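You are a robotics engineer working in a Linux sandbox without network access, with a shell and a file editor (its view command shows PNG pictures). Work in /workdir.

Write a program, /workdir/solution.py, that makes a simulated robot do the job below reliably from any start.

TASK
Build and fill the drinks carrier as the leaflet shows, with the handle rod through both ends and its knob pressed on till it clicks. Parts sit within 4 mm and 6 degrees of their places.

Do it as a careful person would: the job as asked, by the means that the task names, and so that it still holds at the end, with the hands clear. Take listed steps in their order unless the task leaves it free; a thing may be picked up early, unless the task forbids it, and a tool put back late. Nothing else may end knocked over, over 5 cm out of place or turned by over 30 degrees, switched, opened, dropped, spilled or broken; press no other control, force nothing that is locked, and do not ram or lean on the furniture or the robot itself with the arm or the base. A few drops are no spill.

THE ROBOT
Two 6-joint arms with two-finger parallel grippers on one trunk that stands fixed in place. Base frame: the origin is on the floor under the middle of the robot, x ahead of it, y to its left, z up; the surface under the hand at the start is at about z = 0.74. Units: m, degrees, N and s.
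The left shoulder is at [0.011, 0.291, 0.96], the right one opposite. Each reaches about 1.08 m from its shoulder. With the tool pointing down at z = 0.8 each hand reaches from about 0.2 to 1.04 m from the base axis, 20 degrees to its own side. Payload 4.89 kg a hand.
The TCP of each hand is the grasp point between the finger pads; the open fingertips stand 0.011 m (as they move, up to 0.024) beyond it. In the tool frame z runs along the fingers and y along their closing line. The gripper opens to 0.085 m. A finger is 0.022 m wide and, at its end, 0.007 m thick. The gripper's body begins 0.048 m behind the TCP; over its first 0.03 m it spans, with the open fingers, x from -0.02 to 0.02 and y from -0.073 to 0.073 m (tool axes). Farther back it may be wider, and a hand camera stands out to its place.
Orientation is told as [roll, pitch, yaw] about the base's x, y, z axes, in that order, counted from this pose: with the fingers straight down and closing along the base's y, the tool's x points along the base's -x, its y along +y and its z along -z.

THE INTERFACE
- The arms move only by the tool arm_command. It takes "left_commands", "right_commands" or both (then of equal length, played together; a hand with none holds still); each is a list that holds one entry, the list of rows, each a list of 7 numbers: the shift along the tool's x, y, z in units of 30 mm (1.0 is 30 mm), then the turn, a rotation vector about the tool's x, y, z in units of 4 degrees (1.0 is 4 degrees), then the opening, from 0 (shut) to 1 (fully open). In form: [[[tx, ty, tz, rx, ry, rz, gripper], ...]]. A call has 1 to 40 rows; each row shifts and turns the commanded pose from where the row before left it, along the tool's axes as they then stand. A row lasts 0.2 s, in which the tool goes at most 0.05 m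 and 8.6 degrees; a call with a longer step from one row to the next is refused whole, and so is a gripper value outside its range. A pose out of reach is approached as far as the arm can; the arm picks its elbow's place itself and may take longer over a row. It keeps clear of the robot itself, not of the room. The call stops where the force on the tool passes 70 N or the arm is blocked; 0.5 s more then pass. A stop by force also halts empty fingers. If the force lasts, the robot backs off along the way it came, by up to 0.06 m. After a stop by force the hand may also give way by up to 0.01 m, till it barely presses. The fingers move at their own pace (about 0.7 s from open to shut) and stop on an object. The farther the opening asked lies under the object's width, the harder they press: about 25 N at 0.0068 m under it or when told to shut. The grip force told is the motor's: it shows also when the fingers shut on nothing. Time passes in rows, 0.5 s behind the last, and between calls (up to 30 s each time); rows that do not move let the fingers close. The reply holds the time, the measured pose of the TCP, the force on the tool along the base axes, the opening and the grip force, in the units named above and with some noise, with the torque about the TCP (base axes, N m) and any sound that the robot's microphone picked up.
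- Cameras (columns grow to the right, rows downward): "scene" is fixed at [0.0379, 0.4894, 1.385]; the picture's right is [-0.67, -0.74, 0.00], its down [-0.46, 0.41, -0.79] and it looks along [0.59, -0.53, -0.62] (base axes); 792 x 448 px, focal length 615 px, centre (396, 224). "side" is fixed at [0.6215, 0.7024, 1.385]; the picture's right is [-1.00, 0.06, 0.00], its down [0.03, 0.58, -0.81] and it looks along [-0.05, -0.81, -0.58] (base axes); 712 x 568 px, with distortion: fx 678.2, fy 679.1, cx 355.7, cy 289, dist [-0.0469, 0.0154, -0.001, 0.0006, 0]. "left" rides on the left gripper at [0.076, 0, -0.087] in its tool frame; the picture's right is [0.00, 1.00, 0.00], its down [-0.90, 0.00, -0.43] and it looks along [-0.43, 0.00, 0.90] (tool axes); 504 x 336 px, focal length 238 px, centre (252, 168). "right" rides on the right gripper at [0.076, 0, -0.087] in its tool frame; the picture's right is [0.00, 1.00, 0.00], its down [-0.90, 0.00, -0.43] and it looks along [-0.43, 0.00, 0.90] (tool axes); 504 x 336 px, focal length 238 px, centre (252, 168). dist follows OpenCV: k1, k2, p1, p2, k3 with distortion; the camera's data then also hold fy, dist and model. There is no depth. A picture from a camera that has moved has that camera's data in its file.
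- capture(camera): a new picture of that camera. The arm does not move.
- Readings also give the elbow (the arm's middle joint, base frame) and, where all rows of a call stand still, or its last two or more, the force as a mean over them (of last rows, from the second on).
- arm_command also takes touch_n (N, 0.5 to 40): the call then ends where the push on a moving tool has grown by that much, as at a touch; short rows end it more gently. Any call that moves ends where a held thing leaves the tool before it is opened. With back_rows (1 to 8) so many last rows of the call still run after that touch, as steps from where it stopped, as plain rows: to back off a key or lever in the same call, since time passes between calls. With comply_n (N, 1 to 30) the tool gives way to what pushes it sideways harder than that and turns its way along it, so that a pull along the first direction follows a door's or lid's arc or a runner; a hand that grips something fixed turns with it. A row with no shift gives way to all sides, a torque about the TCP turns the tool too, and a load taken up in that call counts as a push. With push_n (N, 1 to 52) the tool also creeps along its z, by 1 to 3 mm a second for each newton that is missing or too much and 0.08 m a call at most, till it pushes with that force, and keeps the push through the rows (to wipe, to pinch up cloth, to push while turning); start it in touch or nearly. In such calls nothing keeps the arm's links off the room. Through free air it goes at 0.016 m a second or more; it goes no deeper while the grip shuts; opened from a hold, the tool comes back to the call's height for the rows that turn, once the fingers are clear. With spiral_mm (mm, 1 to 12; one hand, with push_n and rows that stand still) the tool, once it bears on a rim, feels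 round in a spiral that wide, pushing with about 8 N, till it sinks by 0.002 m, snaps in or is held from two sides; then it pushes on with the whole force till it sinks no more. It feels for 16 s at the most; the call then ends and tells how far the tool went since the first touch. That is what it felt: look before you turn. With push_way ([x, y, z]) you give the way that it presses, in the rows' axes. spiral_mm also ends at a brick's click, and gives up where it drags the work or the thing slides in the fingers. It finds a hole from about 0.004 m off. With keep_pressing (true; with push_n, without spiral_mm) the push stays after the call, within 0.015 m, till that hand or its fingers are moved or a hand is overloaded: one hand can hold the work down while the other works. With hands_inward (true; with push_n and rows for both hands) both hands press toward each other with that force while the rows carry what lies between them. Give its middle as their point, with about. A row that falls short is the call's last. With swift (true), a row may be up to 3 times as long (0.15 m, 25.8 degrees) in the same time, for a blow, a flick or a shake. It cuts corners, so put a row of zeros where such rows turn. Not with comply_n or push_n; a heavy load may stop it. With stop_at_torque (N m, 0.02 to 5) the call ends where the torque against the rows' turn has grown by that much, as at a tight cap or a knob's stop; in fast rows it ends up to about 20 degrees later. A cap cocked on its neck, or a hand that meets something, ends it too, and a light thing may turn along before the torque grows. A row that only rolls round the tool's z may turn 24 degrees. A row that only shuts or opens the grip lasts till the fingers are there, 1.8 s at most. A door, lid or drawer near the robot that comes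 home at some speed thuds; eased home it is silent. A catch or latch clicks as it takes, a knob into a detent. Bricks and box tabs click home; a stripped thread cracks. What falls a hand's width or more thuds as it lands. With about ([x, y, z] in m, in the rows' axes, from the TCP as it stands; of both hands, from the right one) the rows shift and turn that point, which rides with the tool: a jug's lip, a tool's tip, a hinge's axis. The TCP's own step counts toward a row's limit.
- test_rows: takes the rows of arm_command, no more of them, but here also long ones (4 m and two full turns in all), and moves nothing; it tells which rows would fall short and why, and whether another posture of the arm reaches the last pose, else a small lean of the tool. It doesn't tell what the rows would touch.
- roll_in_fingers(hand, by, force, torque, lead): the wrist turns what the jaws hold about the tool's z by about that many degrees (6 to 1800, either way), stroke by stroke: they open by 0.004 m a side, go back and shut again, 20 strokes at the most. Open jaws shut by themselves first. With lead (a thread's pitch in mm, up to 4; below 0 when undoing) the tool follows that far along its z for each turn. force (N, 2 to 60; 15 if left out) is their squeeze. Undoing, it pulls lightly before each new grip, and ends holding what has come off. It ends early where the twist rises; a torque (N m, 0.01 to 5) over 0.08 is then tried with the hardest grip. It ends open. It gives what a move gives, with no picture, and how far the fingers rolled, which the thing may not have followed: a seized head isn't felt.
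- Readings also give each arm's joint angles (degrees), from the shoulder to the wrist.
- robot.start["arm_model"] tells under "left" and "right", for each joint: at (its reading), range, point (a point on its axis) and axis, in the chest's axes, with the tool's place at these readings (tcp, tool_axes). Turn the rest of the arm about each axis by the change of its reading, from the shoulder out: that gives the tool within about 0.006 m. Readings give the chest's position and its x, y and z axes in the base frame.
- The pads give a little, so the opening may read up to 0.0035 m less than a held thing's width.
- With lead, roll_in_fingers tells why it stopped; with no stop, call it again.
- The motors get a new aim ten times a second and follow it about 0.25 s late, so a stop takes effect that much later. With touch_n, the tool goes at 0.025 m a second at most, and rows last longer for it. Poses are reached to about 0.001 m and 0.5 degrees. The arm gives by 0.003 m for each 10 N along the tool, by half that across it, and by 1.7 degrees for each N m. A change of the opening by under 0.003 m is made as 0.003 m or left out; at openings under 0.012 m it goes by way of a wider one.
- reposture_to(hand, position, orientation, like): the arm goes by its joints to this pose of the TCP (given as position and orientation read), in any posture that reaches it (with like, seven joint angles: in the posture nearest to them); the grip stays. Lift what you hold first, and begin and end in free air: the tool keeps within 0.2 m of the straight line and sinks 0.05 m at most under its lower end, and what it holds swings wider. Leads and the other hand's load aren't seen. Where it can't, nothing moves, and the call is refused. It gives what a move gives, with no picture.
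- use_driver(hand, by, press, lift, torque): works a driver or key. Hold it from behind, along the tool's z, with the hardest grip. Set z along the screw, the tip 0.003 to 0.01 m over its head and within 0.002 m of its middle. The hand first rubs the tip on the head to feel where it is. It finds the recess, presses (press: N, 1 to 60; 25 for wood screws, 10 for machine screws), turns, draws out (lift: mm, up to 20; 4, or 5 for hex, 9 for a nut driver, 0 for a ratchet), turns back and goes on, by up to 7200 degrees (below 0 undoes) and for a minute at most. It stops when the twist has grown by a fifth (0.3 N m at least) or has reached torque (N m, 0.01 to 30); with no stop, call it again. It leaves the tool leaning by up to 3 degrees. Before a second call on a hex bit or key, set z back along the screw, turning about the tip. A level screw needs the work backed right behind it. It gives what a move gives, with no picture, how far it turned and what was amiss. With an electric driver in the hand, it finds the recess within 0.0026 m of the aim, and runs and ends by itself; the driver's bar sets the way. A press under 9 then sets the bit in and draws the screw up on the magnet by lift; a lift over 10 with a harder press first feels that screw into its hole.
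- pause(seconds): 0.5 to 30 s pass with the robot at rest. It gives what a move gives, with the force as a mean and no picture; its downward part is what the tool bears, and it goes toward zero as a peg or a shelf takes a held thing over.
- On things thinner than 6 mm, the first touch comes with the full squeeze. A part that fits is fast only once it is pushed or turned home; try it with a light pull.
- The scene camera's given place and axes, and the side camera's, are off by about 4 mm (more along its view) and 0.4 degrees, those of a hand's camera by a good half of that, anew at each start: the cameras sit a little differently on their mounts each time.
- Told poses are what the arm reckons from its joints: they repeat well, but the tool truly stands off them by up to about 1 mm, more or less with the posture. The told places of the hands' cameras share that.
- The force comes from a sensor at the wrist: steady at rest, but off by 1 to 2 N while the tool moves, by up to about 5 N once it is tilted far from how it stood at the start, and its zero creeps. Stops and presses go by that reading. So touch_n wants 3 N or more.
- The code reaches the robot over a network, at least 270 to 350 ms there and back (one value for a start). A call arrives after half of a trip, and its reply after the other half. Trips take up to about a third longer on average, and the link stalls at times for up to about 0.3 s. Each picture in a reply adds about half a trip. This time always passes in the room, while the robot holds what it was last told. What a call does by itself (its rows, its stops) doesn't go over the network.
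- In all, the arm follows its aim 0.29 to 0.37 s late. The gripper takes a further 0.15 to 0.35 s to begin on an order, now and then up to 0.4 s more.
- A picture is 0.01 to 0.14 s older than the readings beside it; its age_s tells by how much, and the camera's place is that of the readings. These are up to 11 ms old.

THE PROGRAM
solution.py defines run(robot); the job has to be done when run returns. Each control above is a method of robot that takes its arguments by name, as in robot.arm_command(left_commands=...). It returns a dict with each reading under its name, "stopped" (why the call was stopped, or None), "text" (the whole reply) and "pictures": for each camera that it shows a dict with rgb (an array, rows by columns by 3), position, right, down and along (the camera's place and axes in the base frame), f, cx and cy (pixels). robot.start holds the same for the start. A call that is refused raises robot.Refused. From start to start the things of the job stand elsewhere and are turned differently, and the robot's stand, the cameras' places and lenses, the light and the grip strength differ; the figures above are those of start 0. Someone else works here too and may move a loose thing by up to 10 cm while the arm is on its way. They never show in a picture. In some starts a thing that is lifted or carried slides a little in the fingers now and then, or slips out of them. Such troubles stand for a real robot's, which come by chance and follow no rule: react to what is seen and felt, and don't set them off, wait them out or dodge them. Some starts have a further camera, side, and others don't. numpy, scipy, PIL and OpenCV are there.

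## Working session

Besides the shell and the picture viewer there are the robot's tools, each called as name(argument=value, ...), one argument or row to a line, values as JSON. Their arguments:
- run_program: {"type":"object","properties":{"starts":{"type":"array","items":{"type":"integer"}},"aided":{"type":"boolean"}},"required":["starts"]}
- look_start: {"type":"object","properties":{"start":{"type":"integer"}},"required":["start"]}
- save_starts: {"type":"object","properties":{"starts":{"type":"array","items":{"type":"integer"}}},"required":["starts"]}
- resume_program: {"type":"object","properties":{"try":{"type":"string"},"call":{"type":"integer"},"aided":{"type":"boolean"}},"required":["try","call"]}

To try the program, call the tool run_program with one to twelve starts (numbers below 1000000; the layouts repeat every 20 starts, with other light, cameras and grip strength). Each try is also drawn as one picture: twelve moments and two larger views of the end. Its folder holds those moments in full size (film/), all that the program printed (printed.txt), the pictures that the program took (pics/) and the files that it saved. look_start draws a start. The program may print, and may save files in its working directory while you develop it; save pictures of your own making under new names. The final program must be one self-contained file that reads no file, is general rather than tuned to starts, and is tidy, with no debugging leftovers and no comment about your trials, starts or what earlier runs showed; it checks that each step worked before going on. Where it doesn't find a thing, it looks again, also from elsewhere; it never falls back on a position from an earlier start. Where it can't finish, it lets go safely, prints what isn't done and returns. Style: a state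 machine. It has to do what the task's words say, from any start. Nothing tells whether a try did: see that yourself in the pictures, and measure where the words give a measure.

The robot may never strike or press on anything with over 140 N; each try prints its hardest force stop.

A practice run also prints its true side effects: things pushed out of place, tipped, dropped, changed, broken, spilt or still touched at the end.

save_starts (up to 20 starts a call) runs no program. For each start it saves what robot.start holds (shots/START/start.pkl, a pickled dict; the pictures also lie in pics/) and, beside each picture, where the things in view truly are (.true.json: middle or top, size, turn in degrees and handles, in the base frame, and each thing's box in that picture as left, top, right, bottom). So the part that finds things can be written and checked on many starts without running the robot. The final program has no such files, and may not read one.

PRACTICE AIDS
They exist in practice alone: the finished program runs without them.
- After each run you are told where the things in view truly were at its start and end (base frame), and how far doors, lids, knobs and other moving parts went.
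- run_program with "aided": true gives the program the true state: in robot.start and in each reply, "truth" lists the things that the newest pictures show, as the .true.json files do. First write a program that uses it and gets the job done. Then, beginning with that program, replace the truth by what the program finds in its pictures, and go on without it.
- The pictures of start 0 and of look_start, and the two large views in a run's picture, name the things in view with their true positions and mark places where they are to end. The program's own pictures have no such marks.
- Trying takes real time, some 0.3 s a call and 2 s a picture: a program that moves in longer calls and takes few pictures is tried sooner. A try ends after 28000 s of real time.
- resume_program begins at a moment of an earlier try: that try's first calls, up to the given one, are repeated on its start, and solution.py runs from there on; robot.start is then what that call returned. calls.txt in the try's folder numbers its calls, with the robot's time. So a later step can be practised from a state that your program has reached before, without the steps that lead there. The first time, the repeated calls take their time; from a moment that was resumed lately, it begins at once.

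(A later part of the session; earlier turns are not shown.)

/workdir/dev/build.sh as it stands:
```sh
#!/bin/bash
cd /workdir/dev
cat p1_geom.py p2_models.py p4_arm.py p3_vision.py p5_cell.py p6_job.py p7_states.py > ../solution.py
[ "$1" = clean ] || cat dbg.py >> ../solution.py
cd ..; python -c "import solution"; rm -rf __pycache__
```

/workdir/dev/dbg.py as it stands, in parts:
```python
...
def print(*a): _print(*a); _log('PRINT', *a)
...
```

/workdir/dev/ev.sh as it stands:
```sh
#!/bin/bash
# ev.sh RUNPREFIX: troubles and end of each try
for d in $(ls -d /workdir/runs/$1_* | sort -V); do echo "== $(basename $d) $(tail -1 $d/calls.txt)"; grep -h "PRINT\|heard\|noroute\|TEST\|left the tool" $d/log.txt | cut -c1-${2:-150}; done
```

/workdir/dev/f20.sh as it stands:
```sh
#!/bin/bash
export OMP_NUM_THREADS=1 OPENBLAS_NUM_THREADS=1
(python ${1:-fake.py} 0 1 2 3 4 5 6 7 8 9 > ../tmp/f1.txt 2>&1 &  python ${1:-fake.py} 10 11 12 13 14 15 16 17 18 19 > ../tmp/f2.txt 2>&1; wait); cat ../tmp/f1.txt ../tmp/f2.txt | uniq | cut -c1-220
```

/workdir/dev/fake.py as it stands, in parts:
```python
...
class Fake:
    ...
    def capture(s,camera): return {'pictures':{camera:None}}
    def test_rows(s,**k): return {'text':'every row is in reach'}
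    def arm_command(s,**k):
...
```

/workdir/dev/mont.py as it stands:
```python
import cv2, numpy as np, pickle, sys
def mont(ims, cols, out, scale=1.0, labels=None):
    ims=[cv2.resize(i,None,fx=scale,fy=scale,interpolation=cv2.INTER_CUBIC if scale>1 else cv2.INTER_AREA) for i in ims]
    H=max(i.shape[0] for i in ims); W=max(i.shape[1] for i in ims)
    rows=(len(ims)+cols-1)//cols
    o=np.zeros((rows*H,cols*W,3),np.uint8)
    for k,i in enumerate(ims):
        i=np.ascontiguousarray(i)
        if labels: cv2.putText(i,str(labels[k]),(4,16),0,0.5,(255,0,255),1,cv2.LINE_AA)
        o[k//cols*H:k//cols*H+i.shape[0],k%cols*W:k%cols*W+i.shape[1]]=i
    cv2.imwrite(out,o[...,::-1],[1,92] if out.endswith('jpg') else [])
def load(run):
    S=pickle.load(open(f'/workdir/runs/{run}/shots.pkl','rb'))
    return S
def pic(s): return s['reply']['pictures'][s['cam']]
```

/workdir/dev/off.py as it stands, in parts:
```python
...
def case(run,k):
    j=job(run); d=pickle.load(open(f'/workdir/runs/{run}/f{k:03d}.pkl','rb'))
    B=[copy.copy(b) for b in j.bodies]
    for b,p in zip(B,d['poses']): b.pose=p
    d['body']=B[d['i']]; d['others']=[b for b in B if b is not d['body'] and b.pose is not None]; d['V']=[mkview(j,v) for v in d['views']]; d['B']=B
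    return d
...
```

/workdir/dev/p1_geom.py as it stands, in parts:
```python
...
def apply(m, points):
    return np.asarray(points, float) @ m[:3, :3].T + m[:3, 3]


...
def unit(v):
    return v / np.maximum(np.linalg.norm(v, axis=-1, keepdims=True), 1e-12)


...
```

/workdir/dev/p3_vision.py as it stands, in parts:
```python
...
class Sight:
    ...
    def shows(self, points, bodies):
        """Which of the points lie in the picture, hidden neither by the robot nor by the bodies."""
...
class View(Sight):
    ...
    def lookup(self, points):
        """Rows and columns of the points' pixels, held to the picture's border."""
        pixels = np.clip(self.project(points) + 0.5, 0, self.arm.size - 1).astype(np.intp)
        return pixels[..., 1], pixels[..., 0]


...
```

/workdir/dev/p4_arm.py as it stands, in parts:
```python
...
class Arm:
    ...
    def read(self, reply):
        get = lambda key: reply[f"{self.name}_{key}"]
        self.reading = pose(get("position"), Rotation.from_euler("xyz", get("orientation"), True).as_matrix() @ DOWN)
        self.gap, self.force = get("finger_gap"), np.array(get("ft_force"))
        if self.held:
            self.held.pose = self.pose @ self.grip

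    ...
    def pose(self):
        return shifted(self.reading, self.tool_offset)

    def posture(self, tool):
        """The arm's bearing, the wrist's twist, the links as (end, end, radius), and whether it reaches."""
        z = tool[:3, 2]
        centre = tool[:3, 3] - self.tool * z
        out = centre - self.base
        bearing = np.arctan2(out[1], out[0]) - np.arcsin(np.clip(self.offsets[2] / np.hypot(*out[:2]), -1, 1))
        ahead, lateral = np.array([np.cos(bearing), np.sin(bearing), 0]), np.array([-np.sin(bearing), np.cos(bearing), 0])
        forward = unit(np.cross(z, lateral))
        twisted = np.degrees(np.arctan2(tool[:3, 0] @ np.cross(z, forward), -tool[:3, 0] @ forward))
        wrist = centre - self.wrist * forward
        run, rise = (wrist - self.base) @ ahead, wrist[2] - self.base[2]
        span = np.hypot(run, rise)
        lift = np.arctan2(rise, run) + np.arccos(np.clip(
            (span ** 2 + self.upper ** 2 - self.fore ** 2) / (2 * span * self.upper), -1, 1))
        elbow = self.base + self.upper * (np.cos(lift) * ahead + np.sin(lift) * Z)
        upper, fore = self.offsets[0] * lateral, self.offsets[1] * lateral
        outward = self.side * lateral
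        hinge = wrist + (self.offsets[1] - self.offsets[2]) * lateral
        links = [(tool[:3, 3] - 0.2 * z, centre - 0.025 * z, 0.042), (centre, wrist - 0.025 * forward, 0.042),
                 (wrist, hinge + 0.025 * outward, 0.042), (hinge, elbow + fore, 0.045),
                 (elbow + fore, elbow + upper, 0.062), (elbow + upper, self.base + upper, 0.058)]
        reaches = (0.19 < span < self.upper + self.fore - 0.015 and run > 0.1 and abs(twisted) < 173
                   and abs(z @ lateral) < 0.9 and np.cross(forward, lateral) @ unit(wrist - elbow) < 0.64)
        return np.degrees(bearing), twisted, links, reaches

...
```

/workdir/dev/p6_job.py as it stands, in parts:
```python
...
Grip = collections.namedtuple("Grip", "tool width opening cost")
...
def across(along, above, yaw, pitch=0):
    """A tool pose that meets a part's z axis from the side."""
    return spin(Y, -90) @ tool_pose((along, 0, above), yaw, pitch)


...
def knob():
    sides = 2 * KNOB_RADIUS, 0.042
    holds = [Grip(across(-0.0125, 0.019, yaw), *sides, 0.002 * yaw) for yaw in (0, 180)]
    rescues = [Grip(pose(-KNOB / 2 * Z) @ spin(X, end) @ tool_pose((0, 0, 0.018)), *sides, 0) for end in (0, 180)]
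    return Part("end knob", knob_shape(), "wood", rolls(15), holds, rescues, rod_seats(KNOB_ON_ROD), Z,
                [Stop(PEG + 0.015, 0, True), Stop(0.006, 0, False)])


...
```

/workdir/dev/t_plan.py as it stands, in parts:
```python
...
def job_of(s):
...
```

```bash
cd /workdir/dev; cat > t.py <<'E'
from fake import *
import re
j=job_of(2); D=pickle.load(open('/workdir/runs/012_start2/reach.pkl','rb'))
def detail(self,tool):
        z = tool[:3, 2]
        centre = tool[:3, 3] - self.tool * z
        out = centre - self.base
        bearing = np.arctan2(out[1], out[0]) - np.arcsin(np.clip(self.offsets[2] / np.hypot(*out[:2]), -1, 1))
        ahead, lateral = np.array([np.cos(bearing), np.sin(bearing), 0]), np.array([-np.sin(bearing), np.cos(bearing), 0])
        forward = unit(np.cross(z, lateral))
        wrist = centre - self.wrist * forward
        run, rise = (wrist - self.base) @ ahead, wrist[2] - self.base[2]
        span = np.hypot(run, rise)
        lift = np.arctan2(rise, run) + np.arccos(np.clip((span ** 2 + self.upper ** 2 - self.fore ** 2) / (2 * span * self.upper), -1, 1))
        elbow = self.base + self.upper * (np.cos(lift) * ahead + np.sin(lift) * Z)
        return np.round([np.degrees(bearing)*self.side,run,rise,span,np.degrees(lift),np.cross(forward, lateral) @ unit(wrist - elbow),np.hypot(*out[:2])],3)
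c=collections.Counter(re.sub(r'[-\d.]+','#',t)[:230] for *_,t in D)
for k,v in c.most_common(8): print(v,k)
rows=[]
for n,t,l,txt in D:
    a=j.arms[n=='right']; ok='every row is in reach' in txt
    rows.append((*detail(a,t),ok,a.side))
rows=np.array(rows)
for lo in np.arange(.02,.24,.02):
    m=(rows[:,3]>=lo)&(rows[:,3]<lo+.02); print('span',round(lo,2),m.sum(),rows[m,7].sum())
print(rows[(rows[:,7]==0)&(rows[:,3]>.125)])
print(rows[(rows[:,7]==1)&((rows[:,3]<.135)|(rows[:,1]<.06))])
E
python t.py | head -120
```

```text
196 every row is in reach
36 right hand would fall short: row # (row #: the arm would meet the robot's body; short by # m and # degrees; no clear posture reaches the last pose from here; it does with the tool turned by [#, #, #] degrees about the base axes)
23 left hand would fall short: row # (row #: the arm would meet the robot's body; short by # m and # degrees; no clear posture reaches the last pose from here; it does with the tool turned by [#, #, #] degrees about the base axes)
20 left hand would fall short: row #, # (row #: the arm would meet the robot's body; short by # m and # degrees; no clear posture reaches the last pose from here; it does with the tool turned by [#, #, #] degrees about the base axes)
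17 right hand would fall short: row #, # (row #: the arm would meet the robot's body; short by # m and # degrees; no clear posture reaches the last pose from here; it does with the tool turned by [#, #, #] degrees about the base axes
16 left hand would fall short: row #, # (row #: the arm would meet the robot's body; short by # m and # degrees; another posture of the arm reaches the last pose)
13 left hand would fall short: row #, #, # (row #: the arm would meet the robot's body; short by # m and # degrees; no clear posture reaches the last pose from here; it does with the tool turned by [#, #, #] degrees about the base ax
9 right hand would fall short: row #, # (row #: the arm would meet the robot's body; short by # m and # degrees; another posture of the arm reaches the last pose)
span 0.02 6 0.0
span 0.04 19 0.0
span 0.06 12 0.0
span 0.08 30 0.0
span 0.1 38 0.0
span 0.12 44 0.0
span 0.14 53 22.0
span 0.16 49 41.0
span 0.18 61 55.0
span 0.2 60 55.0
span 0.22 27 23.0
[[ 65.288   0.064   0.15    0.164 134.076  -0.169   0.21    0.     -1.   ]
 [ 21.783   0.149  -0.015   0.15   61.353  -0.822   0.277   0.     -1.   ]
 [-37.267   0.191   0.052   0.198  82.102  -0.891   0.32    0.     -1.   ]
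 [ 54.748  -0.092   0.092   0.13  201.662   0.274   0.1     0.     -1.   ]
 [ 12.703   0.11    0.065   0.128  97.159  -0.713   0.246   0.     -1.   ]
 [ 71.781   0.001   0.208   0.208 156.437   0.365   0.165   0.      1.   ]
 [-37.766   0.148   0.021   0.15   75.063  -0.937   0.28    0.      1.   ]
 [ 23.158   0.116   0.069   0.135  97.458  -0.719   0.251   0.      1.   ]
 [ 65.368   0.064   0.163   0.175 135.765  -0.117   0.21    0.     -1.   ]
 [ -1.446   0.11    0.082   0.137 103.527  -0.8     0.249   0.      1.   ]
 [ -9.639   0.096   0.082   0.126 107.067  -0.783   0.237   0.     -1.   ]
 [ 77.529  -0.097   0.172   0.197 186.319   0.325   0.109   0.      1.   ]
 [ 13.042   0.056   0.155   0.165 137.453  -0.29    0.206   0.     -1.   ]
 [ 45.688   0.1     0.096   0.139 110.936  -0.889   0.236   0.     -1.   ]
 [ 38.733   0.135   0.052   0.144  88.148  -0.9     0.27    0.      1.   ]
 [ 82.574  -0.03    0.188   0.19  166.006  -0.089   0.149   0.     -1.   ]
 [-59.244   0.181  -0.033   0.184  56.909  -0.785   0.302   0.      1.   ]
 [ 49.472   0.007   0.21    0.21  154.53   -0.099   0.171   0.      1.   ]
 [ 12.665  -0.08    0.114   0.139 192.102  -0.099   0.032   0.     -1.   ]
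 [-44.204   0.133   0.07    0.15   95.072  -0.944   0.257   0.      1.   ]
 [-16.047   0.153  -0.019   0.154  60.123  -0.888   0.284   0.     -1.   ]
 [ 31.391   0.128   0.002   0.128  67.636  -0.941   0.264   0.     -1.   ]
 [ 37.962   0.011   0.229   0.229 153.27    0.067   0.174   0.      1.   ]
 [ 49.333  -0.033   0.139   0.143 170.289   0.065   0.15    0.     -1.   ]
 [ -8.444   0.122   0.052   0.133  89.734  -0.901   0.26    0.      1.   ]
 [ 34.096   0.133   0.052   0.142  88.407  -0.9     0.268   0.      1.   ]
 [ 39.354  -0.022   0.16    0.161 164.951   0.221   0.155   0.     -1.   ]
 [ 42.109   0.115   0.094   0.149 106.241  -0.55    0.25    0.     -1.   ]
 [ -5.029   0.141   0.001   0.141  67.598  -0.946   0.275   0.     -1.   ]
 [ 77.898   0.125   0.055   0.136  90.858  -0.755   0.258   0.     -1.   ]
 [ 70.207   0.031   0.152   0.155 145.63   -0.213   0.188   0.      1.   ]
 [ 27.364   0.027   0.125   0.128 144.415  -0.469   0.183   0.     -1.   ]
 [ 71.674  -0.01    0.226   0.227 158.585   0.124   0.161   0.     -1.   ]
 [ 59.937   0.096   0.092   0.134 110.513  -0.659   0.237   0.     -1.   ]
 [ 13.637   0.131   0.052   0.14   88.662  -0.9     0.267   0.      1.   ]
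 [ 27.686   0.039   0.146   0.151 142.29   -0.282   0.193   0.     -1.   ]
 [ 53.059   0.074   0.109   0.131 122.459  -0.66    0.219   0.     -1.   ]
 [ 29.402   0.015   0.152   0.153 151.485  -0.123   0.177   0.     -1.   ]
 [  9.617   0.068   0.152   0.166 133.216  -0.381   0.215   0.      1.   ]
 [-44.301   0.187   0.074   0.201  88.364  -0.683   0.313   0.      1.   ]
 [ 52.277   0.116   0.069   0.135  97.81   -0.812   0.254   0.      1.   ]
 [ 22.451  -0.007   0.152   0.153 159.797  -0.446   0.156   0.     -1.   ]
 [ 37.653   0.089   0.15    0.175 126.695  -0.091   0.225   0.      1.   ]
 [-38.388   0.156   0.017   0.156  73.361  -0.932   0.286   0.      1.   ]
 [ 29.019  -0.024   0.214   0.215 162.833   0.092   0.154   0.      1.   ]
 [ 56.319  -0.011   0.152   0.152 161.266   0.037   0.161   0.      1.   ]
 [-24.232   0.122   0.086   0.149 102.443  -0.757   0.259   0.      1.   ]
 [  0.945   0.127   0.052   0.137  89.181  -0.9     0.263   0.     -1.   ]
 [-21.127   0.124   0.025   0.127  77.853  -0.911   0.256   0.     -1.   ]
 [ 59.294   0.107   0.066   0.126  98.04   -0.76    0.245   0.      1.   ]
 [-60.191   0.125   0.033   0.129  81.52   -0.881   0.25    0.      1.   ]
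 [-27.156   0.136   0.052   0.145  88.06   -0.9     0.271   0.     -1.   ]
 [ 52.186  -0.018   0.145   0.146 164.329   0.022   0.157   0.     -1.   ]
 [ -6.933   0.145   0.039   0.15   82.07   -0.818   0.275   0.     -1.   ]
 [-24.817   0.118   0.061   0.133  94.07   -0.924   0.255   0.      1.   ]
 [ 12.641   0.123   0.06    0.136  92.835  -0.792   0.258   0.      1.   ]
 [ 51.506   0.126   0.057   0.138  91.153  -0.827   0.262   0.      1.   ]
 [ 31.212   0.117   0.082   0.142 102.134  -0.805   0.255   0.      1.   ]
 [ 14.459   0.11    0.097   0.147 108.307  -0.899   0.244   0.     -1.   ]
 [ 32.186  -0.002   0.129   0.129 157.467  -0.249   0.165   0.     -1.   ]
 [-22.66    0.088   0.09    0.126 111.907  -0.914   0.224   0.     -1.   ]
 [-15.02    0.053   0.12    0.131 132.72   -0.654   0.201   0.     -1.   ]
 [ 35.688   0.074   0.164   0.18  132.877  -0.109   0.217   0.      1.   ]
 [  6.819   0.125   0.047   0.133  87.367  -0.813   0.259   0.      1.   ]
 [ 26.421   0.143   0.027   0.146  77.678  -0.945   0.277   0.      1.   ]
 [ 17.528   0.064   0.123   0.139 129.549  -0.381   0.211   0.     -1.   ]
 [ 46.475  -0.092   0.116   0.148 195.628   0.825   0.111   0.      1.   ]
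 [-26.597   0.137   0.056   0.148  89.369  -0.925   0.259   0.      1.   ]
 [  2.006   0.13   -0.027   0.133  55.062  -0.886   0.266   0.      1.   ]
 [ 54.909   0.009   0.205   0.205 154.135  -0.154   0.171   0.      1.   ]
 [ 80.866  -0.001   0.197   0.197 157.241  -0.005   0.166   0.     -1.   ]
 [ 32.25    0.125   0.032   0.129  80.924  -0.913   0.261   0.     -1.   ]
 [ 27.154  -0.034   0.226   0.229 164.567   0.245   0.149   0.      1.   ]
 [  0.475   0.126   0.035   0.131  82.108  -0.885   0.251   0.      1.   ]
 [ -4.761   0.135   0.061   0.149  91.612  -0.825   0.27    0.      1.   ]
 [ 18.166   0.127   0.044   0.134  85.932  -0.908   0.263   0.     -1.   ]
 [  1.845   0.12    0.04    0.126  84.823  -0.946   0.255   0.      1.   ]
 [ 12.317   0.117   0.065   0.134  95.943  -0.754   0.253   0.     -1.   ]
 [ 68.786  -0.014   0.225   0.226 159.59    0.136   0.159   0.      1.   ]
 [ 54.276  -0.011   0.152   0.152 161.426   0.04    0.161   0.     -1.   ]
 [ 38.956   0.141   0.02    0.142  74.933  -0.88    0.272   0.      1.   ]
 [ -2.073   0.085   0.1     0.131 116.318  -0.826   0.225   0.     -1.   ]
 [ 16.985  -0.084   0.136   0.16  188.854  -0.041   0.083   0.      1.   ]
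 [118.557  -0.054   0.162   0.171 175.795   0.596   0.14    0.     -1.   ]
 [ -7.851   0.129   0.07    0.147  95.76   -0.887   0.265   0.     -1.   ]
 [ 43.589   0.105   0.093   0.141 108.481  -0.888   0.241   0.     -1.   ]
 [ 46.663   0.049   0.144   0.152 138.502  -0.368   0.2     0.     -1.   ]
 [  8.291   0.057   0.113   0.127 129.961  -0.856   0.195   0.     -1.   ]]
[[-25.713   0.054   0.193   0.201 141.172  -0.32    0.203   1.      1.   ]
 [ 82.413   0.043   0.196   0.201 144.552  -0.098   0.196   1.     -1.   ]
 [ 15.65    0.029   0.201   0.203 148.554   0.004   0.186   1.      1.   ]
 [ 17.844   0.058   0.2     0.208 140.456  -0.33    0.206   1.     -1.   ]
 [ 66.657   0.051   0.152   0.16  138.554  -0.312   0.202   1.      1.   ]
 [ 21.122   0.038   0.179   0.183 145.033  -0.381   0.19    1.      1.   ]]
```

```bash
cd /workdir/dev; sed -i 's/reaches = (0.19 < span/reaches = (0.16 < span/' p4_arm.py
python - <<'E'
s=open('p6_job.py').read()
s=s.replace("""    holds = [Grip(across(-0.0125, 0.019, yaw), *sides, 0.002 * yaw) for yaw in (0, 180)]
""","""    holds = [Grip(across(-0.0125, 0, yaw, pitch) @ pose(-(0.019 + 0.00003 * abs(pitch)) * Z), *sides, 0.002 * yaw + 0.03 * abs(pitch))
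             for yaw in (0, 180) for pitch in (0, -14, 14, -26, 26)]
""")
open('p6_job.py','w').write(s)
E
./f20.sh
```

```text
0  shor:r long:l zobo:l zobo:l kunu:r kunu:r hand:l end :r rows 1446 calls 161 cpu 40
1  shor:r long:l zobo:l zobo:l kunu:r kunu:r hand:l end :r rows 1314 calls 154 cpu 41
2  shor:r long:l zobo:l zobo:l kunu:r kunu:r hand:l end :r rows 1529 calls 161 cpu 33
3  shor:r long:l zobo:l zobo:l kunu:r kunu:r hand:l end :r rows 1383 calls 159 cpu 42
4  shor:r long:l zobo:l zobo:l kunu:r kunu:r hand:l end :l rows 1482 calls 164 cpu 39
5  shor:r long:l zobo:l zobo:l kunu:r kunu:r hand:l end :r rows 1474 calls 159 cpu 42
6  shor:r long:l zobo:l zobo:l kunu:r kunu:r hand:l end :r rows 1306 calls 157 cpu 39
7  shor:r long:l zobo:l zobo:l kunu:r kunu:r hand:l end :r rows 1419 calls 159 cpu 37
8  shor:r long:l zobo:l zobo:l kunu:r kunu:r hand:l end :r rows 1453 calls 163 cpu 40
9  shor:r long:l zobo:l zobo:l kunu:r kunu:r hand:l end :r rows 1478 calls 163 cpu 41
10  shor:r long:l zobo:l zobo:l kunu:r kunu:r hand:l end :r rows 1333 calls 157 cpu 39
11  shor:l long:l zobo:l zobo:l kunu:r kunu:r hand:l end :r rows 1387 calls 159 cpu 42
12  shor:l long:l zobo:l zobo:l kunu:l kunu:r hand:l end :r rows 1423 calls 159 cpu 42
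13  shor:r long:l zobo:l zobo:l kunu:r kunu:r hand:l end :r rows 1355 calls 157 cpu 43
14  shor:r long:l zobo:l zobo:l kunu:l kunu:r hand:l end :r rows 1463 calls 161 cpu 43
15  shor:r long:l zobo:l zobo:l kunu:r kunu:r hand:l end :r rows 1511 calls 161 cpu 42
16  shor:r long:l zobo:l zobo:l kunu:r kunu:r hand:l end :r rows 1439 calls 158 cpu 38
17  shor:r long:l zobo:l zobo:l kunu:r kunu:r hand:l end :r rows 1460 calls 163 cpu 37
18  shor:r long:l zobo:l zobo:l kunu:r kunu:r hand:l end :r rows 1431 calls 163 cpu 36
19  shor:r long:l zobo:l zobo:l kunu:r kunu:r hand:l end :r rows 1473 calls 164 cpu 43
```

```bash
cd /workdir/dev; ./build.sh; rm -f ../log.txt
```

```text
(no output)
```

run_program(
  starts=[2,4,5,9,10,11],
  aided=true,
)

```text
start 2: the program ran to its end; ended at 665 s after 316 calls; force stops 0; side effects: tote handle is still touched; picture: runs/013_start2/film.png
truly, at the start (base frame, m): drinks carrier middle [0.405, -0.042, 0.824], turned -107.0 degrees; short divider middle [0.481, -0.285, 0.779], turned -86.0 degrees; long divider middle [0.483, 0.223, 0.779], turned -87.0 degrees; zobo bottle middle [0.337, 0.274, 0.81], turned 60.0 degrees; zobo bottle middle [0.4, 0.169, 0.81], turned 49.0 degrees; kunu bottle middle [0.336, -0.256, 0.81], turned -171.0 degrees; kunu bottle middle [0.347, -0.372, 0.81], turned -154.0 degrees; handle rod middle [0.272, 0.212, 0.771], turned 3.0 degrees; end knob middle [0.267, -0.271, 0.771], turned 4.0 degrees; carrier leaflet middle [0.688, 0.182, 0.873], turned -85.0 degrees; handle board middle [0.373, 0.217, 0.754], turned -87.0 degrees; knob board middle [0.371, -0.293, 0.753], turned -86.0 degrees
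truly, at the end (base frame, m): drinks carrier middle [0.404, -0.05, 0.824], turned -107.0 degrees; short divider middle [0.404, -0.049, 0.778], turned -17.0 degrees; long divider middle [0.405, -0.049, 0.778], turned -107.0 degrees; zobo bottle middle [0.425, -0.096, 0.809], turned -44.0 degrees; zobo bottle middle [0.38, -0.005, 0.809], turned -26.0 degrees; kunu bottle middle [0.448, -0.024, 0.809], turned -98.0 degrees; kunu bottle middle [0.361, -0.075, 0.809], turned -48.0 degrees; handle rod middle [0.415, -0.011, 0.89], turned -23.0 degrees; end knob middle [0.267, -0.271, 0.771], turned 4.0 degrees; handle board middle [0.373, 0.217, 0.754], turned -87.0 degrees; carrier leaflet middle [0.688, 0.182, 0.873], turned -85.0 degrees; knob board middle [0.371, -0.293, 0.753], turned -86.0 degrees
the handle rod stuck 159 mm short of its seat
the handle rod stuck 159 mm short of its seat
the handle rod stuck 33 mm short of its seat
the handle rod stuck 38 mm short of its seat

start 4: the program ran to its end; ended at 762 s after 354 calls; force stops 0; side effects: none; picture: runs/013_start4/film.png
truly, at the start (base frame, m): drinks carrier middle [0.569, 0.092, 0.824], turned 22.0 degrees; short divider middle [0.635, -0.133, 0.779], turned -87.0 degrees; long divider middle [0.649, 0.361, 0.779], turned -91.0 degrees; zobo bottle middle [0.568, 0.432, 0.81], turned 50.0 degrees; zobo bottle middle [0.548, 0.315, 0.81], turned -91.0 degrees; kunu bottle middle [0.487, -0.108, 0.81], turned -110.0 degrees; kunu bottle middle [0.571, -0.206, 0.81], turned -67.0 degrees; handle rod middle [0.438, 0.367, 0.771], turned -1.0 degrees; end knob middle [0.422, -0.114, 0.771], turned 3.0 degrees; knob board middle [0.525, -0.139, 0.753], turned -87.0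 degrees; carrier leaflet middle [0.85, 0.287, 0.873], turned -92.0 degrees; handle board middle [0.539, 0.364, 0.754], turned -91.0 degrees
truly, at the end (base frame, m): drinks carrier middle [0.569, 0.092, 0.824], turned 22.0 degrees; short divider middle [0.569, 0.091, 0.778], turned -68.0 degrees; long divider middle [0.568, 0.091, 0.778], turned 22.0 degrees; zobo bottle middle [0.546, 0.046, 0.809], turned 13.0 degrees; zobo bottle middle [0.591, 0.137, 0.809], turned -99.0 degrees; kunu bottle middle [0.521, 0.108, 0.809], turned -86.0 degrees; kunu bottle middle [0.616, 0.074, 0.809], turned -46.0 degrees; handle rod middle [0.566, 0.091, 0.889], turned 112.0 degrees; end knob middle [0.653, 0.126, 0.889], turned 112.0 degrees; handle board middle [0.539, 0.364, 0.754], turned -91.0 degrees
the end knob is not where it was

start 5: the program ran to its end; ended at 716 s after 320 calls; force stops 0; side effects: none; picture: runs/013_start5/film.png
truly, at the start (base frame, m): drinks carrier middle [0.445, -0.085, 0.824], turned -175.0 degrees; short divider middle [0.569, -0.318, 0.779], turned -96.0 degrees; long divider middle [0.525, 0.25, 0.779], turned -80.0 degrees; zobo bottle middle [0.396, 0.285, 0.81], turned 26.0 degrees; zobo bottle middle [0.47, 0.194, 0.81], turned 119.0 degrees; kunu bottle middle [0.451, -0.267, 0.81], turned 132.0 degrees; kunu bottle middle [0.415, -0.351, 0.81], turned 74.0 degrees; handle rod middle [0.316, 0.214, 0.771], turned 10.0 degrees; end knob middle [0.361, -0.264, 0.771], turned -6.0 degrees; carrier leaflet middle [0.744, 0.158, 0.873], turned -88.0 degrees; handle board middle [0.416, 0.231, 0.754], turned -80.0 degrees; knob board middle [0.459, -0.305, 0.753], turned -96.0 degrees
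truly, at the end (base frame, m): drinks carrier middle [0.445, -0.089, 0.824], turned -177.0 degrees; short divider middle [0.445, -0.089, 0.778], turned -87.0 degrees; long divider middle [0.446, -0.089, 0.778], turned 3.0 degrees; zobo bottle middle [0.409, -0.124, 0.809], turned -2.0 degrees; zobo bottle middle [0.481, -0.054, 0.809], turned 92.0 degrees; kunu bottle middle [0.405, -0.056, 0.809], turned 165.0 degrees; kunu bottle middle [0.486, -0.121, 0.809], turned 107.0 degrees; handle rod middle [0.441, -0.089, 0.889], turned 93.0 degrees; end knob middle [0.535, -0.084, 0.889], turned -89.0 degrees; knob board middle [0.458, -0.305, 0.753], turned -96.0 degrees

start 9: the program ran to its end; ended at 752 s after 333 calls; force stops 0; side effects: none; picture: runs/013_start9/film.png
truly, at the start (base frame, m): drinks carrier middle [0.53, -0.094, 0.824], turned 179.0 degrees; short divider middle [0.61, -0.334, 0.779], turned -84.0 degrees; long divider middle [0.565, 0.163, 0.779], turned -87.0 degrees; zobo bottle middle [0.497, 0.219, 0.81], turned 164.0 degrees; zobo bottle middle [0.483, 0.126, 0.81], turned 80.0 degrees; kunu bottle middle [0.506, -0.296, 0.81], turned -84.0 degrees; kunu bottle middle [0.52, -0.428, 0.81], turned 119.0 degrees; handle rod middle [0.354, 0.152, 0.771], turned 3.0 degrees; end knob middle [0.396, -0.325, 0.771], turned 6.0 degrees; carrier leaflet middle [0.841, 0.106, 0.873], turned -102.0 degrees; handle board middle [0.455, 0.157, 0.754], turned -87.0 degrees; knob board middle [0.5, -0.345, 0.753], turned -84.0 degrees
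truly, at the end (base frame, m): drinks carrier middle [0.53, -0.094, 0.824], turned 179.0 degrees; short divider middle [0.531, -0.094, 0.778], turned 89.0 degrees; long divider middle [0.531, -0.094, 0.778], turned -1.0 degrees; zobo bottle middle [0.569, -0.06, 0.809], turned 132.0 degrees; zobo bottle middle [0.491, -0.127, 0.809], turned 79.0 degrees; kunu bottle middle [0.494, -0.06, 0.809], turned -55.0 degrees; kunu bottle middle [0.567, -0.129, 0.809], turned 177.0 degrees; handle rod middle [0.528, -0.094, 0.889], turned 89.0 degrees; end knob middle [0.622, -0.096, 0.889], turned 89.0 degrees; knob board middle [0.5, -0.345, 0.753], turned -84.0 degrees

start 10: the program ran to its end; ended at 720 s after 337 calls; force stops 0; side effects: none; picture: runs/013_start10/film.png
truly, at the start (base frame, m): drinks carrier middle [0.555, 0.014, 0.824], turned -51.0 degrees; short divider middle [0.682, -0.241, 0.779], turned -91.0 degrees; long divider middle [0.653, 0.266, 0.779], turned -87.0 degrees; zobo bottle middle [0.538, 0.329, 0.81], turned -165.0 degrees; zobo bottle middle [0.507, 0.23, 0.81], turned 121.0 degrees; kunu bottle middle [0.57, -0.212, 0.81], turned -105.0 degrees; kunu bottle middle [0.538, -0.332, 0.81], turned -153.0 degrees; handle rod middle [0.443, 0.254, 0.771], turned 3.0 degrees; end knob middle [0.47, -0.208, 0.771], turned 0.0 degrees; knob board middle [0.572, -0.24, 0.753], turned -91.0 degrees; handle board middle [0.544, 0.259, 0.754], turned -87.0 degrees; carrier leaflet middle [0.866, 0.167, 0.873], turned -81.0 degrees
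truly, at the end (base frame, m): drinks carrier middle [0.556, 0.013, 0.824], turned -52.0 degrees; short divider middle [0.556, 0.013, 0.778], turned -141.0 degrees; long divider middle [0.555, 0.013, 0.778], turned -52.0 degrees; zobo bottle middle [0.605, 0.004, 0.809], turned 141.0 degrees; zobo bottle middle [0.507, 0.02, 0.809], turned 69.0 degrees; kunu bottle middle [0.552, -0.038, 0.809], turned -127.0 degrees; kunu bottle middle [0.558, 0.063, 0.809], turned -174.0 degrees; handle rod middle [0.554, 0.015, 0.889], turned 39.0 degrees; end knob middle [0.613, -0.059, 0.889], turned 39.0 degrees
the handle rod stuck 10 mm short of its seat

start 11: the program ran to its end; ended at 725 s after 343 calls; force stops 0; side effects: none; picture: runs/013_start11/film.png
truly, at the start (base frame, m): drinks carrier middle [0.523, 0.123, 0.824], turned 39.0 degrees; short divider middle [0.595, -0.14, 0.779], turned -90.0 degrees; long divider middle [0.591, 0.36, 0.779], turned -91.0 degrees; zobo bottle middle [0.481, 0.446, 0.81], turned -34.0 degrees; zobo bottle middle [0.439, 0.335, 0.81], turned 79.0 degrees; kunu bottle middle [0.509, -0.131, 0.81], turned 76.0 degrees; kunu bottle middle [0.454, -0.217, 0.81], turned 27.0 degrees; handle rod middle [0.38, 0.366, 0.771], turned -1.0 degrees; end knob middle [0.383, -0.11, 0.771], turned 0.0 degrees; handle board middle [0.481, 0.362, 0.754], turned -91.0 degrees; knob board middle [0.485, -0.14, 0.753], turned -90.0 degrees; carrier leaflet middle [0.792, 0.282, 0.873], turned -92.0 degrees
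truly, at the end (base frame, m): drinks carrier middle [0.522, 0.12, 0.824], turned 39.0 degrees; short divider middle [0.522, 0.12, 0.778], turned -51.0 degrees; long divider middle [0.522, 0.12, 0.778], turned 39.0 degrees; zobo bottle middle [0.516, 0.068, 0.809], turned -57.0 degrees; zobo bottle middle [0.529, 0.171, 0.809], turned 88.0 degrees; kunu bottle middle [0.573, 0.117, 0.809], turned 85.0 degrees; kunu bottle middle [0.473, 0.124, 0.809], turned 66.0 degrees; handle rod middle [0.524, 0.121, 0.889], turned -51.0 degrees; end knob middle [0.45, 0.063, 0.889], turned -51.0 degrees; handle board middle [0.481, 0.362, 0.754], turned -91.0 degrees
```

```bash
cd /workdir/dev; ./ev.sh 013
```

```text
== 013_start2 316 664.8 s arm_command
[286 603s] PRINT the handle rod stuck 159 mm short of its seat
[295 617s] PRINT the handle rod stuck 159 mm short of its seat
[307 639s] PRINT the handle rod stuck 33 mm short of its seat
[316 665s] PRINT the handle rod stuck 38 mm short of its seat
== 013_start4 354 762.3 s arm_command
[334 715s]   move left {} F [15.6, 6.6, -0.8] gap 0.0277 heard: snap
[340 724s] PRINT the end knob is not where it was
== 013_start5 320 715.4 s arm_command
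[312 693s]   move left {} F [-16.8, 1.6, 2.0] gap 0.0 heard: snap
== 013_start9 333 751.8 s arm_command
[325 730s]   move left {} F [-16.3, 0.6, 2.0] gap 0.0 heard: snap
== 013_start10 337 719.5 s arm_command
[283 597s] PRINT the handle rod stuck 10 mm short of its seat
[329 700s]   move left {} F [-8.1, 13.3, 3.0] gap 0.0 heard: snap
== 013_start11 343 724.6 s arm_command
[335 705s]   move left {} F [12.0, 9.1, 0.3] gap 0.0 heard: snap
```

```bash
cd /workdir/runs; sed -n '/FETCH handle rod/,$p' 013_start2/log.txt | cut -c1-190; echo; sed -n '/FETCH handle rod/,/FETCH end/p' 013_start10/log.txt | cut -c1-190
```

```text
[267 552s] FETCH handle rod  cpu 49
[267 552s]   plan left grasp [-12.5   0.  -14. ] [ 18.    1.   -0.  -86.8] room 10.3
[269 562s]   fit#62 handle rod 1v 0.81/153 moved [ 0.  -1.2  0.1] [-0. -0. -0.] err [ 0.  -1.2 -0.6] tilt 90.0/90
[269 562s]   plan left grasp [-12.5   0.  -14. ] [ 18.    1.1  -0.  -86.8] room 10.3
[272 569s]   fit#63 handle rod 2v 0.82/231 moved [-0.  -0.  -0.2] [-0.1 -0.  -0. ] err [ 0.  -1.  -0.6] tilt 90.0/90
[278 582s]       truth handle rod [0.272, 0.212, 0.811] yaw 4.0 tilt 90
[278 582s] CARRY handle rod  cpu 55
[280 590s]       truth handle rod [0.464, 0.145, 0.891] yaw -16.0 tilt 90
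[280 590s] ALIGN handle rod 0 cpu 56
[284 598s]   fit#64 carrier 2v 0.89/165 moved [0.  0.9 0. ] [-0.   0.   0.2] err [-0.7 -0.1  0.7] tilt 0.1/0
[284 598s]   fit#65 handle rod 2v 0.84/206 moved [-1.4 -0.1  0.4] [-0.  -0.1 -0. ] err [-0.2 -0.5  0.7] tilt 90.0/90
[285 600s]       truth handle rod [0.463, 0.144, 0.889] yaw -16.0 tilt 90
[286 603s]       truth drinks carrier [0.405, -0.045, 0.824] yaw -107.0 tilt 0
[286 603s]       truth short divider [0.406, -0.045, 0.778] yaw -17.0 tilt 0
[286 603s]       truth long divider [0.406, -0.045, 0.778] yaw -107.0 tilt 0
[286 603s]       truth zobo bottle [0.426, -0.092, 0.809] yaw -44.0 tilt 0
[286 603s]       truth zobo bottle [0.382, 0.0, 0.809] yaw -26.0 tilt 0
[286 603s]       truth kunu bottle [0.449, -0.02, 0.809] yaw -98.0 tilt 0
[286 603s]       truth kunu bottle [0.363, -0.071, 0.809] yaw -48.0 tilt 0
[286 603s]       truth handle rod [0.453, 0.112, 0.888] yaw -16.0 tilt 90
[286 603s]   move left {'touch_n': 4} F [-0.7, 0.4, -0.3] gap 0.0272 stopped in row 11 (left hand): the force on the tool changed by as much as was asked
[286 603s] RETREAT handle rod  cpu 57
[286 603s] PRINT the handle rod stuck 159 mm short of its seat
[287 606s] ALIGN handle rod 0 cpu 57
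[291 609s]   fit#66 carrier 2v 0.88/161 moved [-2.9 -0.   0.1] [0.  0.  0.1] err [-0.5  0.2  0.8] tilt 0.2/0
[291 609s]   fit#67 handle rod 2v 0.83/206 moved [-0.4 -0.1 -0.4] [ 0.  0. -0.] err [ 0.3 -0.4  0.7] tilt 89.9/90
[292 611s]       truth handle rod [0.462, 0.14, 0.889] yaw -19.0 tilt 90
[293 612s]       truth handle rod [0.461, 0.142, 0.888] yaw -15.0 tilt 90
[295 617s]       truth drinks carrier [0.404, -0.05, 0.824] yaw -107.0 tilt 0
[295 617s]       truth short divider [0.404, -0.049, 0.778] yaw -17.0 tilt 0
[295 617s]       truth long divider [0.405, -0.049, 0.778] yaw -107.0 tilt 0
[295 617s]       truth zobo bottle [0.425, -0.096, 0.809] yaw -44.0 tilt 0
[295 617s]       truth zobo bottle [0.38, -0.005, 0.809] yaw -26.0 tilt 0
[295 617s]       truth kunu bottle [0.448, -0.024, 0.809] yaw -98.0 tilt 0
[295 617s]       truth kunu bottle [0.361, -0.075, 0.809] yaw -48.0 tilt 0
[295 617s]       truth handle rod [0.451, 0.11, 0.888] yaw -16.0 tilt 90
[295 617s]   move left {'touch_n': 4} F [-0.7, 0.5, -0.1] gap 0.0272 stopped in row 11 (left hand): the force on the tool changed by as much as was asked
[295 617s] RETREAT handle rod  cpu 58
[295 617s] PRINT the handle rod stuck 159 mm short of its seat
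[296 620s] ALIGN handle rod 0 cpu 58
[300 622s]   fit#68 carrier 2v 0.89/153 moved [-5. -0. -0.] [-0.   0.   0.2] err [-0.9  0.4  0.8] tilt 0.1/0
[300 622s]   fit#69 handle rod 2v 0.82/207 moved [0.4 0.  0.3] [ 0.1 -0.   0. ] err [ 0.1 -0.3  1.2] tilt 90.0/90
[301 625s]       truth handle rod [0.46, 0.137, 0.889] yaw -16.0 tilt 90
[305 628s]   fit#70 carrier 2v 0.90/166 moved [ 0.  -0.1  0.1] [ 0.  0. -0.] err [-0.8  0.4  0.9] tilt 0.2/0
[305 628s]   fit#71 handle rod 2v 0.84/206 moved [-0.1  0.3 -0. ] [-0. -0.  0.] err [-0.5 -1.   0.9] tilt 90.0/90
[307 639s]       truth handle rod [0.415, -0.015, 0.892] yaw -41.0 tilt 86
[307 639s]   move left {'touch_n': 4} F [0.3, 1.0, 1.0] gap 0.0276 stopped in row 40 (left hand): the force on the tool changed by as much as was asked
[307 639s] RETREAT handle rod  cpu 60
[307 639s] PRINT the handle rod stuck 33 mm short of its seat
[309 649s] ALIGN handle rod 0 cpu 60
[313 652s]   fit#72 carrier 2v 0.90/167 moved [ 0.4  0.1 -0.1] [-0.  0. -0.] err [-0.9  0.8  0.8] tilt 0.2/0
[313 652s]   fit#73 handle rod 2v 0.81/208 moved [ 1.6  0.  -1. ] [-0.1 -1.5 -0. ] err [ 0.1 -1.   1.2] tilt 88.5/89
[316 665s]       truth handle rod [0.415, -0.011, 0.89] yaw -23.0 tilt 89
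[316 665s]   move left {'touch_n': 4} F [0.0, -0.2, 1.1] gap 0.0276 stopped in row 40 (left hand): the force on the tool changed by as much as was asked
[316 665s] RETREAT handle rod  cpu 62
[316 665s] PRINT the handle rod stuck 38 mm short of its seat

[250 513s] FETCH handle rod  cpu 46
[250 513s]   plan left grasp [-12.5   0.  -14. ] [ -0.  -0.   0. -87.] room 12.6
[252 522s]   fit#58 handle rod 1v 0.78/160 moved [ 0.  -0.8 -0.5] [-0.2  0.   0. ] err [-0.8 -0.4  0.9] tilt 90.0/90
[252 522s]   plan left grasp [-12.5   0.  -14. ] [ -0.   -0.    0.  -86.7] room 12.6
[255 531s]   fit#59 handle rod 2v 0.82/274 moved [ 0.1 -0.2  0. ] [-0.1  0.   0. ] err [-0.8 -0.4  0.8] tilt 90.0/90
[261 544s]       truth handle rod [0.442, 0.254, 0.811] yaw 4.0 tilt 90
[261 544s] CARRY handle rod  cpu 55
[263 553s]       truth handle rod [0.434, 0.165, 0.89] yaw 38.0 tilt 90
[263 553s] ALIGN handle rod 0 cpu 55
[267 558s]   fit#60 carrier 2v 0.86/344 moved [-0.5 -0.3 -0.7] [ 0.   0.  -0.1] err [-0.2 -0.6 -0. ] tilt 0.1/0
[267 558s]   fit#61 handle rod 2v 0.83/214 moved [ 1.  -0.3  0.7] [ 0.2 -0.3 -0.1] err [-0.4 -1.2  0. ] tilt 89.8/90
[269 562s]       truth handle rod [0.436, 0.166, 0.889] yaw 38.0 tilt 90
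[271 573s]       truth handle rod [0.532, 0.044, 0.89] yaw 34.0 tilt 89
[271 573s] ALIGN handle rod 1 cpu 57
[275 583s]   fit#62 carrier 2v 0.78/272 moved [ 0.5 -0.2  0.7] [0.  0.  0.1] err [-0.3 -0.1  0.7] tilt 0.1/0
[275 583s]   fit#63 handle rod 2v 0.83/166 moved [-0.6  0.2 -0.7] [-0.4 -1.2  0. ] err [-0.6 -0.1  1. ] tilt 89.0/89
[277 587s]       truth handle rod [0.533, 0.041, 0.889] yaw 39.0 tilt 90
[279 587s]   fit#64 carrier 2v 0.78/274 moved [0.  0.  0.2] [ 0. -0. -0.] err [-0.3 -0.1  0.9] tilt 0.1/0
[279 587s]   fit#65 handle rod 2v 0.83/157 moved [0.2 0.1 0.3] [-0.1 -0.5  0. ] err [-0.4 -0.1  1.1] tilt 89.8/90
[282 593s] INSERT handle rod  cpu 59
[283 597s]       truth handle rod [0.547, 0.022, 0.889] yaw 40.0 tilt 90
[283 597s]   move left {'touch_n': 4} F [0.6, 0.5, 0.0] gap 0.0275 stopped in row 15 (left hand): the force on the tool changed by as much as was asked
[283 597s] RETREAT handle rod  cpu 59
[283 597s] PRINT the handle rod stuck 10 mm short of its seat
[284 600s] ALIGN handle rod 1 cpu 59
[286 600s]   fit#66 carrier 2v 0.79/268 moved [-0.8  0.1 -0. ] [ 0. -0.  0.] err [-0.9 -0.7  0.9] tilt 0.1/0
[286 600s]   fit#67 handle rod 2v 0.82/162 moved [-0.1  0.1 -0.2] [ 0.1 -0.2  0. ] err [ 0.2 -0.2  1. ] tilt 90.0/90
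[288 604s] INSERT handle rod  cpu 60
[289 609s]       truth handle rod [0.554, 0.014, 0.89] yaw 39.0 tilt 90
[289 609s] RELEASE handle rod  cpu 60
[293 616s]   fit#68 carrier 1v 0.82/404 moved [-0.   0.3 -0.1] [-0.  0. -0.] err [-1.2 -1.   0.7] tilt 0.1/0
[293 616s]   fit#69 handle rod 1v 0.81/124 moved [-0.  -0.2 -0.2] [-0.1 -0.4  0. ] err [-0.4 -1.4  1.5] tilt 89.7/90
[293 616s] FETCH end knob  cpu 60
```

```bash
cd /workdir/dev; python off.py 013_start2 64 65; sed -n 283,288p ../runs/013_start2/calls.txt | cut -c1-300
```

```text
283 597.9 s arm_command
284 598.2 s capture
285 600.3 s arm_command
286 603.2 s arm_command
287 606.1 s arm_command
288 606.4 s capture
```

View /workdir/tmp/a.jpg

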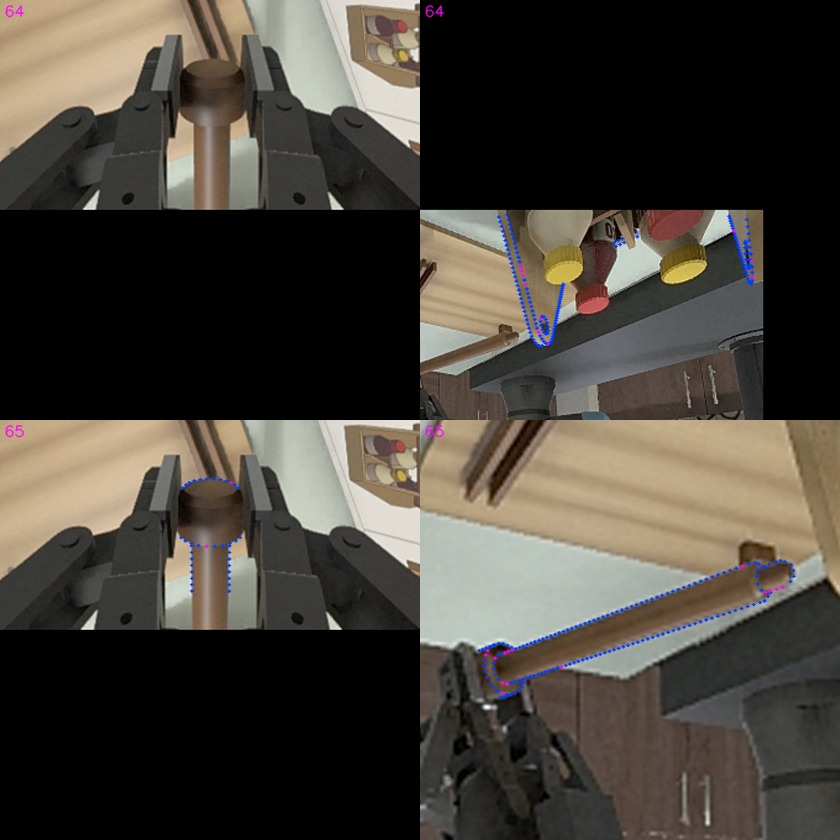

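```bash
cd /workdir/dev; cat > t.py <<'E'
from off import *
import warnings; warnings.simplefilter('ignore')
def col(v,pts,others):
    m=v.shows(pts,others)
    if m.sum()<2: return None
    r,c=v.lookup(pts[m]); px=cv2.GaussianBlur(v.rgb,(0,0),1)[r,c].astype(np.float32)/255
    return np.median(cv2.cvtColor(px[None],cv2.COLOR_RGB2HSV)[0],0)
for run in sorted(glob.glob('/workdir/runs/013_*')+glob.glob('/workdir/runs/011_start[07]')):
    run=run.split('/')[-1]; acc=collections.defaultdict(list)
    for k in range(0,80,2):
        try: d=case(run,k)
        except Exception: continue
        for v in d['V']:
            for b in d['B'][1:]:
                if b.pose is None or 'bottle' in b.name or 'leaf' in b.name: continue
                c=col(v,apply(b.pose,b.shape.marks),[o for o in d['B'] if o is not b and o.pose is not None])
                if c is not None: acc[v.arm.name[0],b.name.split()[-1]].append(c)
    for h in 'lr':
        print(run[4:],h,'  '.join(f"{n[:5]} h{np.percentile(np.array(x)[:,0],10):.0f}-{np.percentile(np.array(x)[:,0],90):.0f} s{np.median(np.array(x)[:,1])*100:.0f} v{np.median(np.array(x)[:,2])*100:.0f}" for (a,n),x in sorted(acc.items()) if a==h))
ims=[cv2.imread(f'/workdir/shots/{s}/pics/'+[f for f in os.listdir(f'/workdir/shots/{s}/pics') if f.endswith('scene.png')][0])[...,::-1] for s in range(20)]
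mont([cv2.resize(i,(300,170),interpolation=cv2.INTER_AREA) for i in ims],5,'/workdir/tmp/a.jpg')
E
python t.py
```

```text
start0 l board h33-35 s50 v63  carri h31-35 s53 v40  divid h25-33 s60 v26  knob h26-27 s68 v24  rod h25-27 s55 v40
start0 r board h32-33 s52 v82  carri h29-34 s53 v65  divid h26-32 s59 v39  knob h25-26 s60 v49  rod h25-26 s57 v53
start7 l board h34-35 s49 v63  carri h34-37 s52 v41  divid h26-34 s55 v31  knob h27-28 s64 v36  rod h27-28 s61 v34
start7 r board h35-37 s46 v53  carri h34-37 s50 v40  divid h28-36 s54 v25  knob h28-29 s66 v28  rod h28-29 s52 v29
start10 l board h33-34 s47 v49  carri h32-36 s50 v35  divid h24-33 s56 v26  knob h26-27 s66 v21  rod h24-26 s53 v29
start10 r board h31-33 s49 v61  carri h31-34 s52 v41  divid h25-31 s56 v30  knob h25-26 s61 v31  rod h24-25 s50 v43
start11 l board h34-36 s47 v52  carri h34-38 s51 v30  divid h27-35 s53 v27  knob h27-30 s64 v29  rod h26-28 s47 v32
start11 r board h32-34 s46 v63  carri h31-36 s51 v43  divid h26-32 s61 v23  knob h25-27 s56 v43  rod h25-27 s50 v34
start2 l board h33-34 s47 v61  carri h31-35 s51 v36  divid h24-33 s57 v27  knob h26-27 s63 v24  rod h23-26 s53 v35
start2 r board h34-36 s44 v54  carri h33-36 s50 v35  divid h27-34 s54 v23  knob h26-27 s59 v34  rod h26-28 s59 v23
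start4 l board h32-34 s48 v49  carri h32-37 s48 v32  divid h25-34 s56 v27  knob h24-27 s61 v27  rod h23-28 s50 v32
start4 r board h34-35 s42 v51  carri h33-38 s45 v38  divid h27-35 s49 v22  knob h26-26 s54 v33  rod h25-28 s47 v31
start5 l board h34-36 s46 v48  carri h33-38 s47 v29  divid h26-35 s54 v18  knob h27-28 s57 v30  rod h26-27 s54 v29
start5 r board h32-34 s48 v59  carri h30-36 s52 v39  divid h26-34 s57 v25  knob h26-28 s60 v36  rod h26-27 s56 v35
start9 l board h32-34 s47 v56  carri h30-36 s50 v38  divid h24-33 s57 v23  knob h25-28 s65 v24  rod h24-27 s52 v31
start9 r board h30-32 s48 v62  carri h29-33 s50 v48  divid h25-31 s58 v28  knob h24-26 s58 v28  rod h24-25 s50 v43
```

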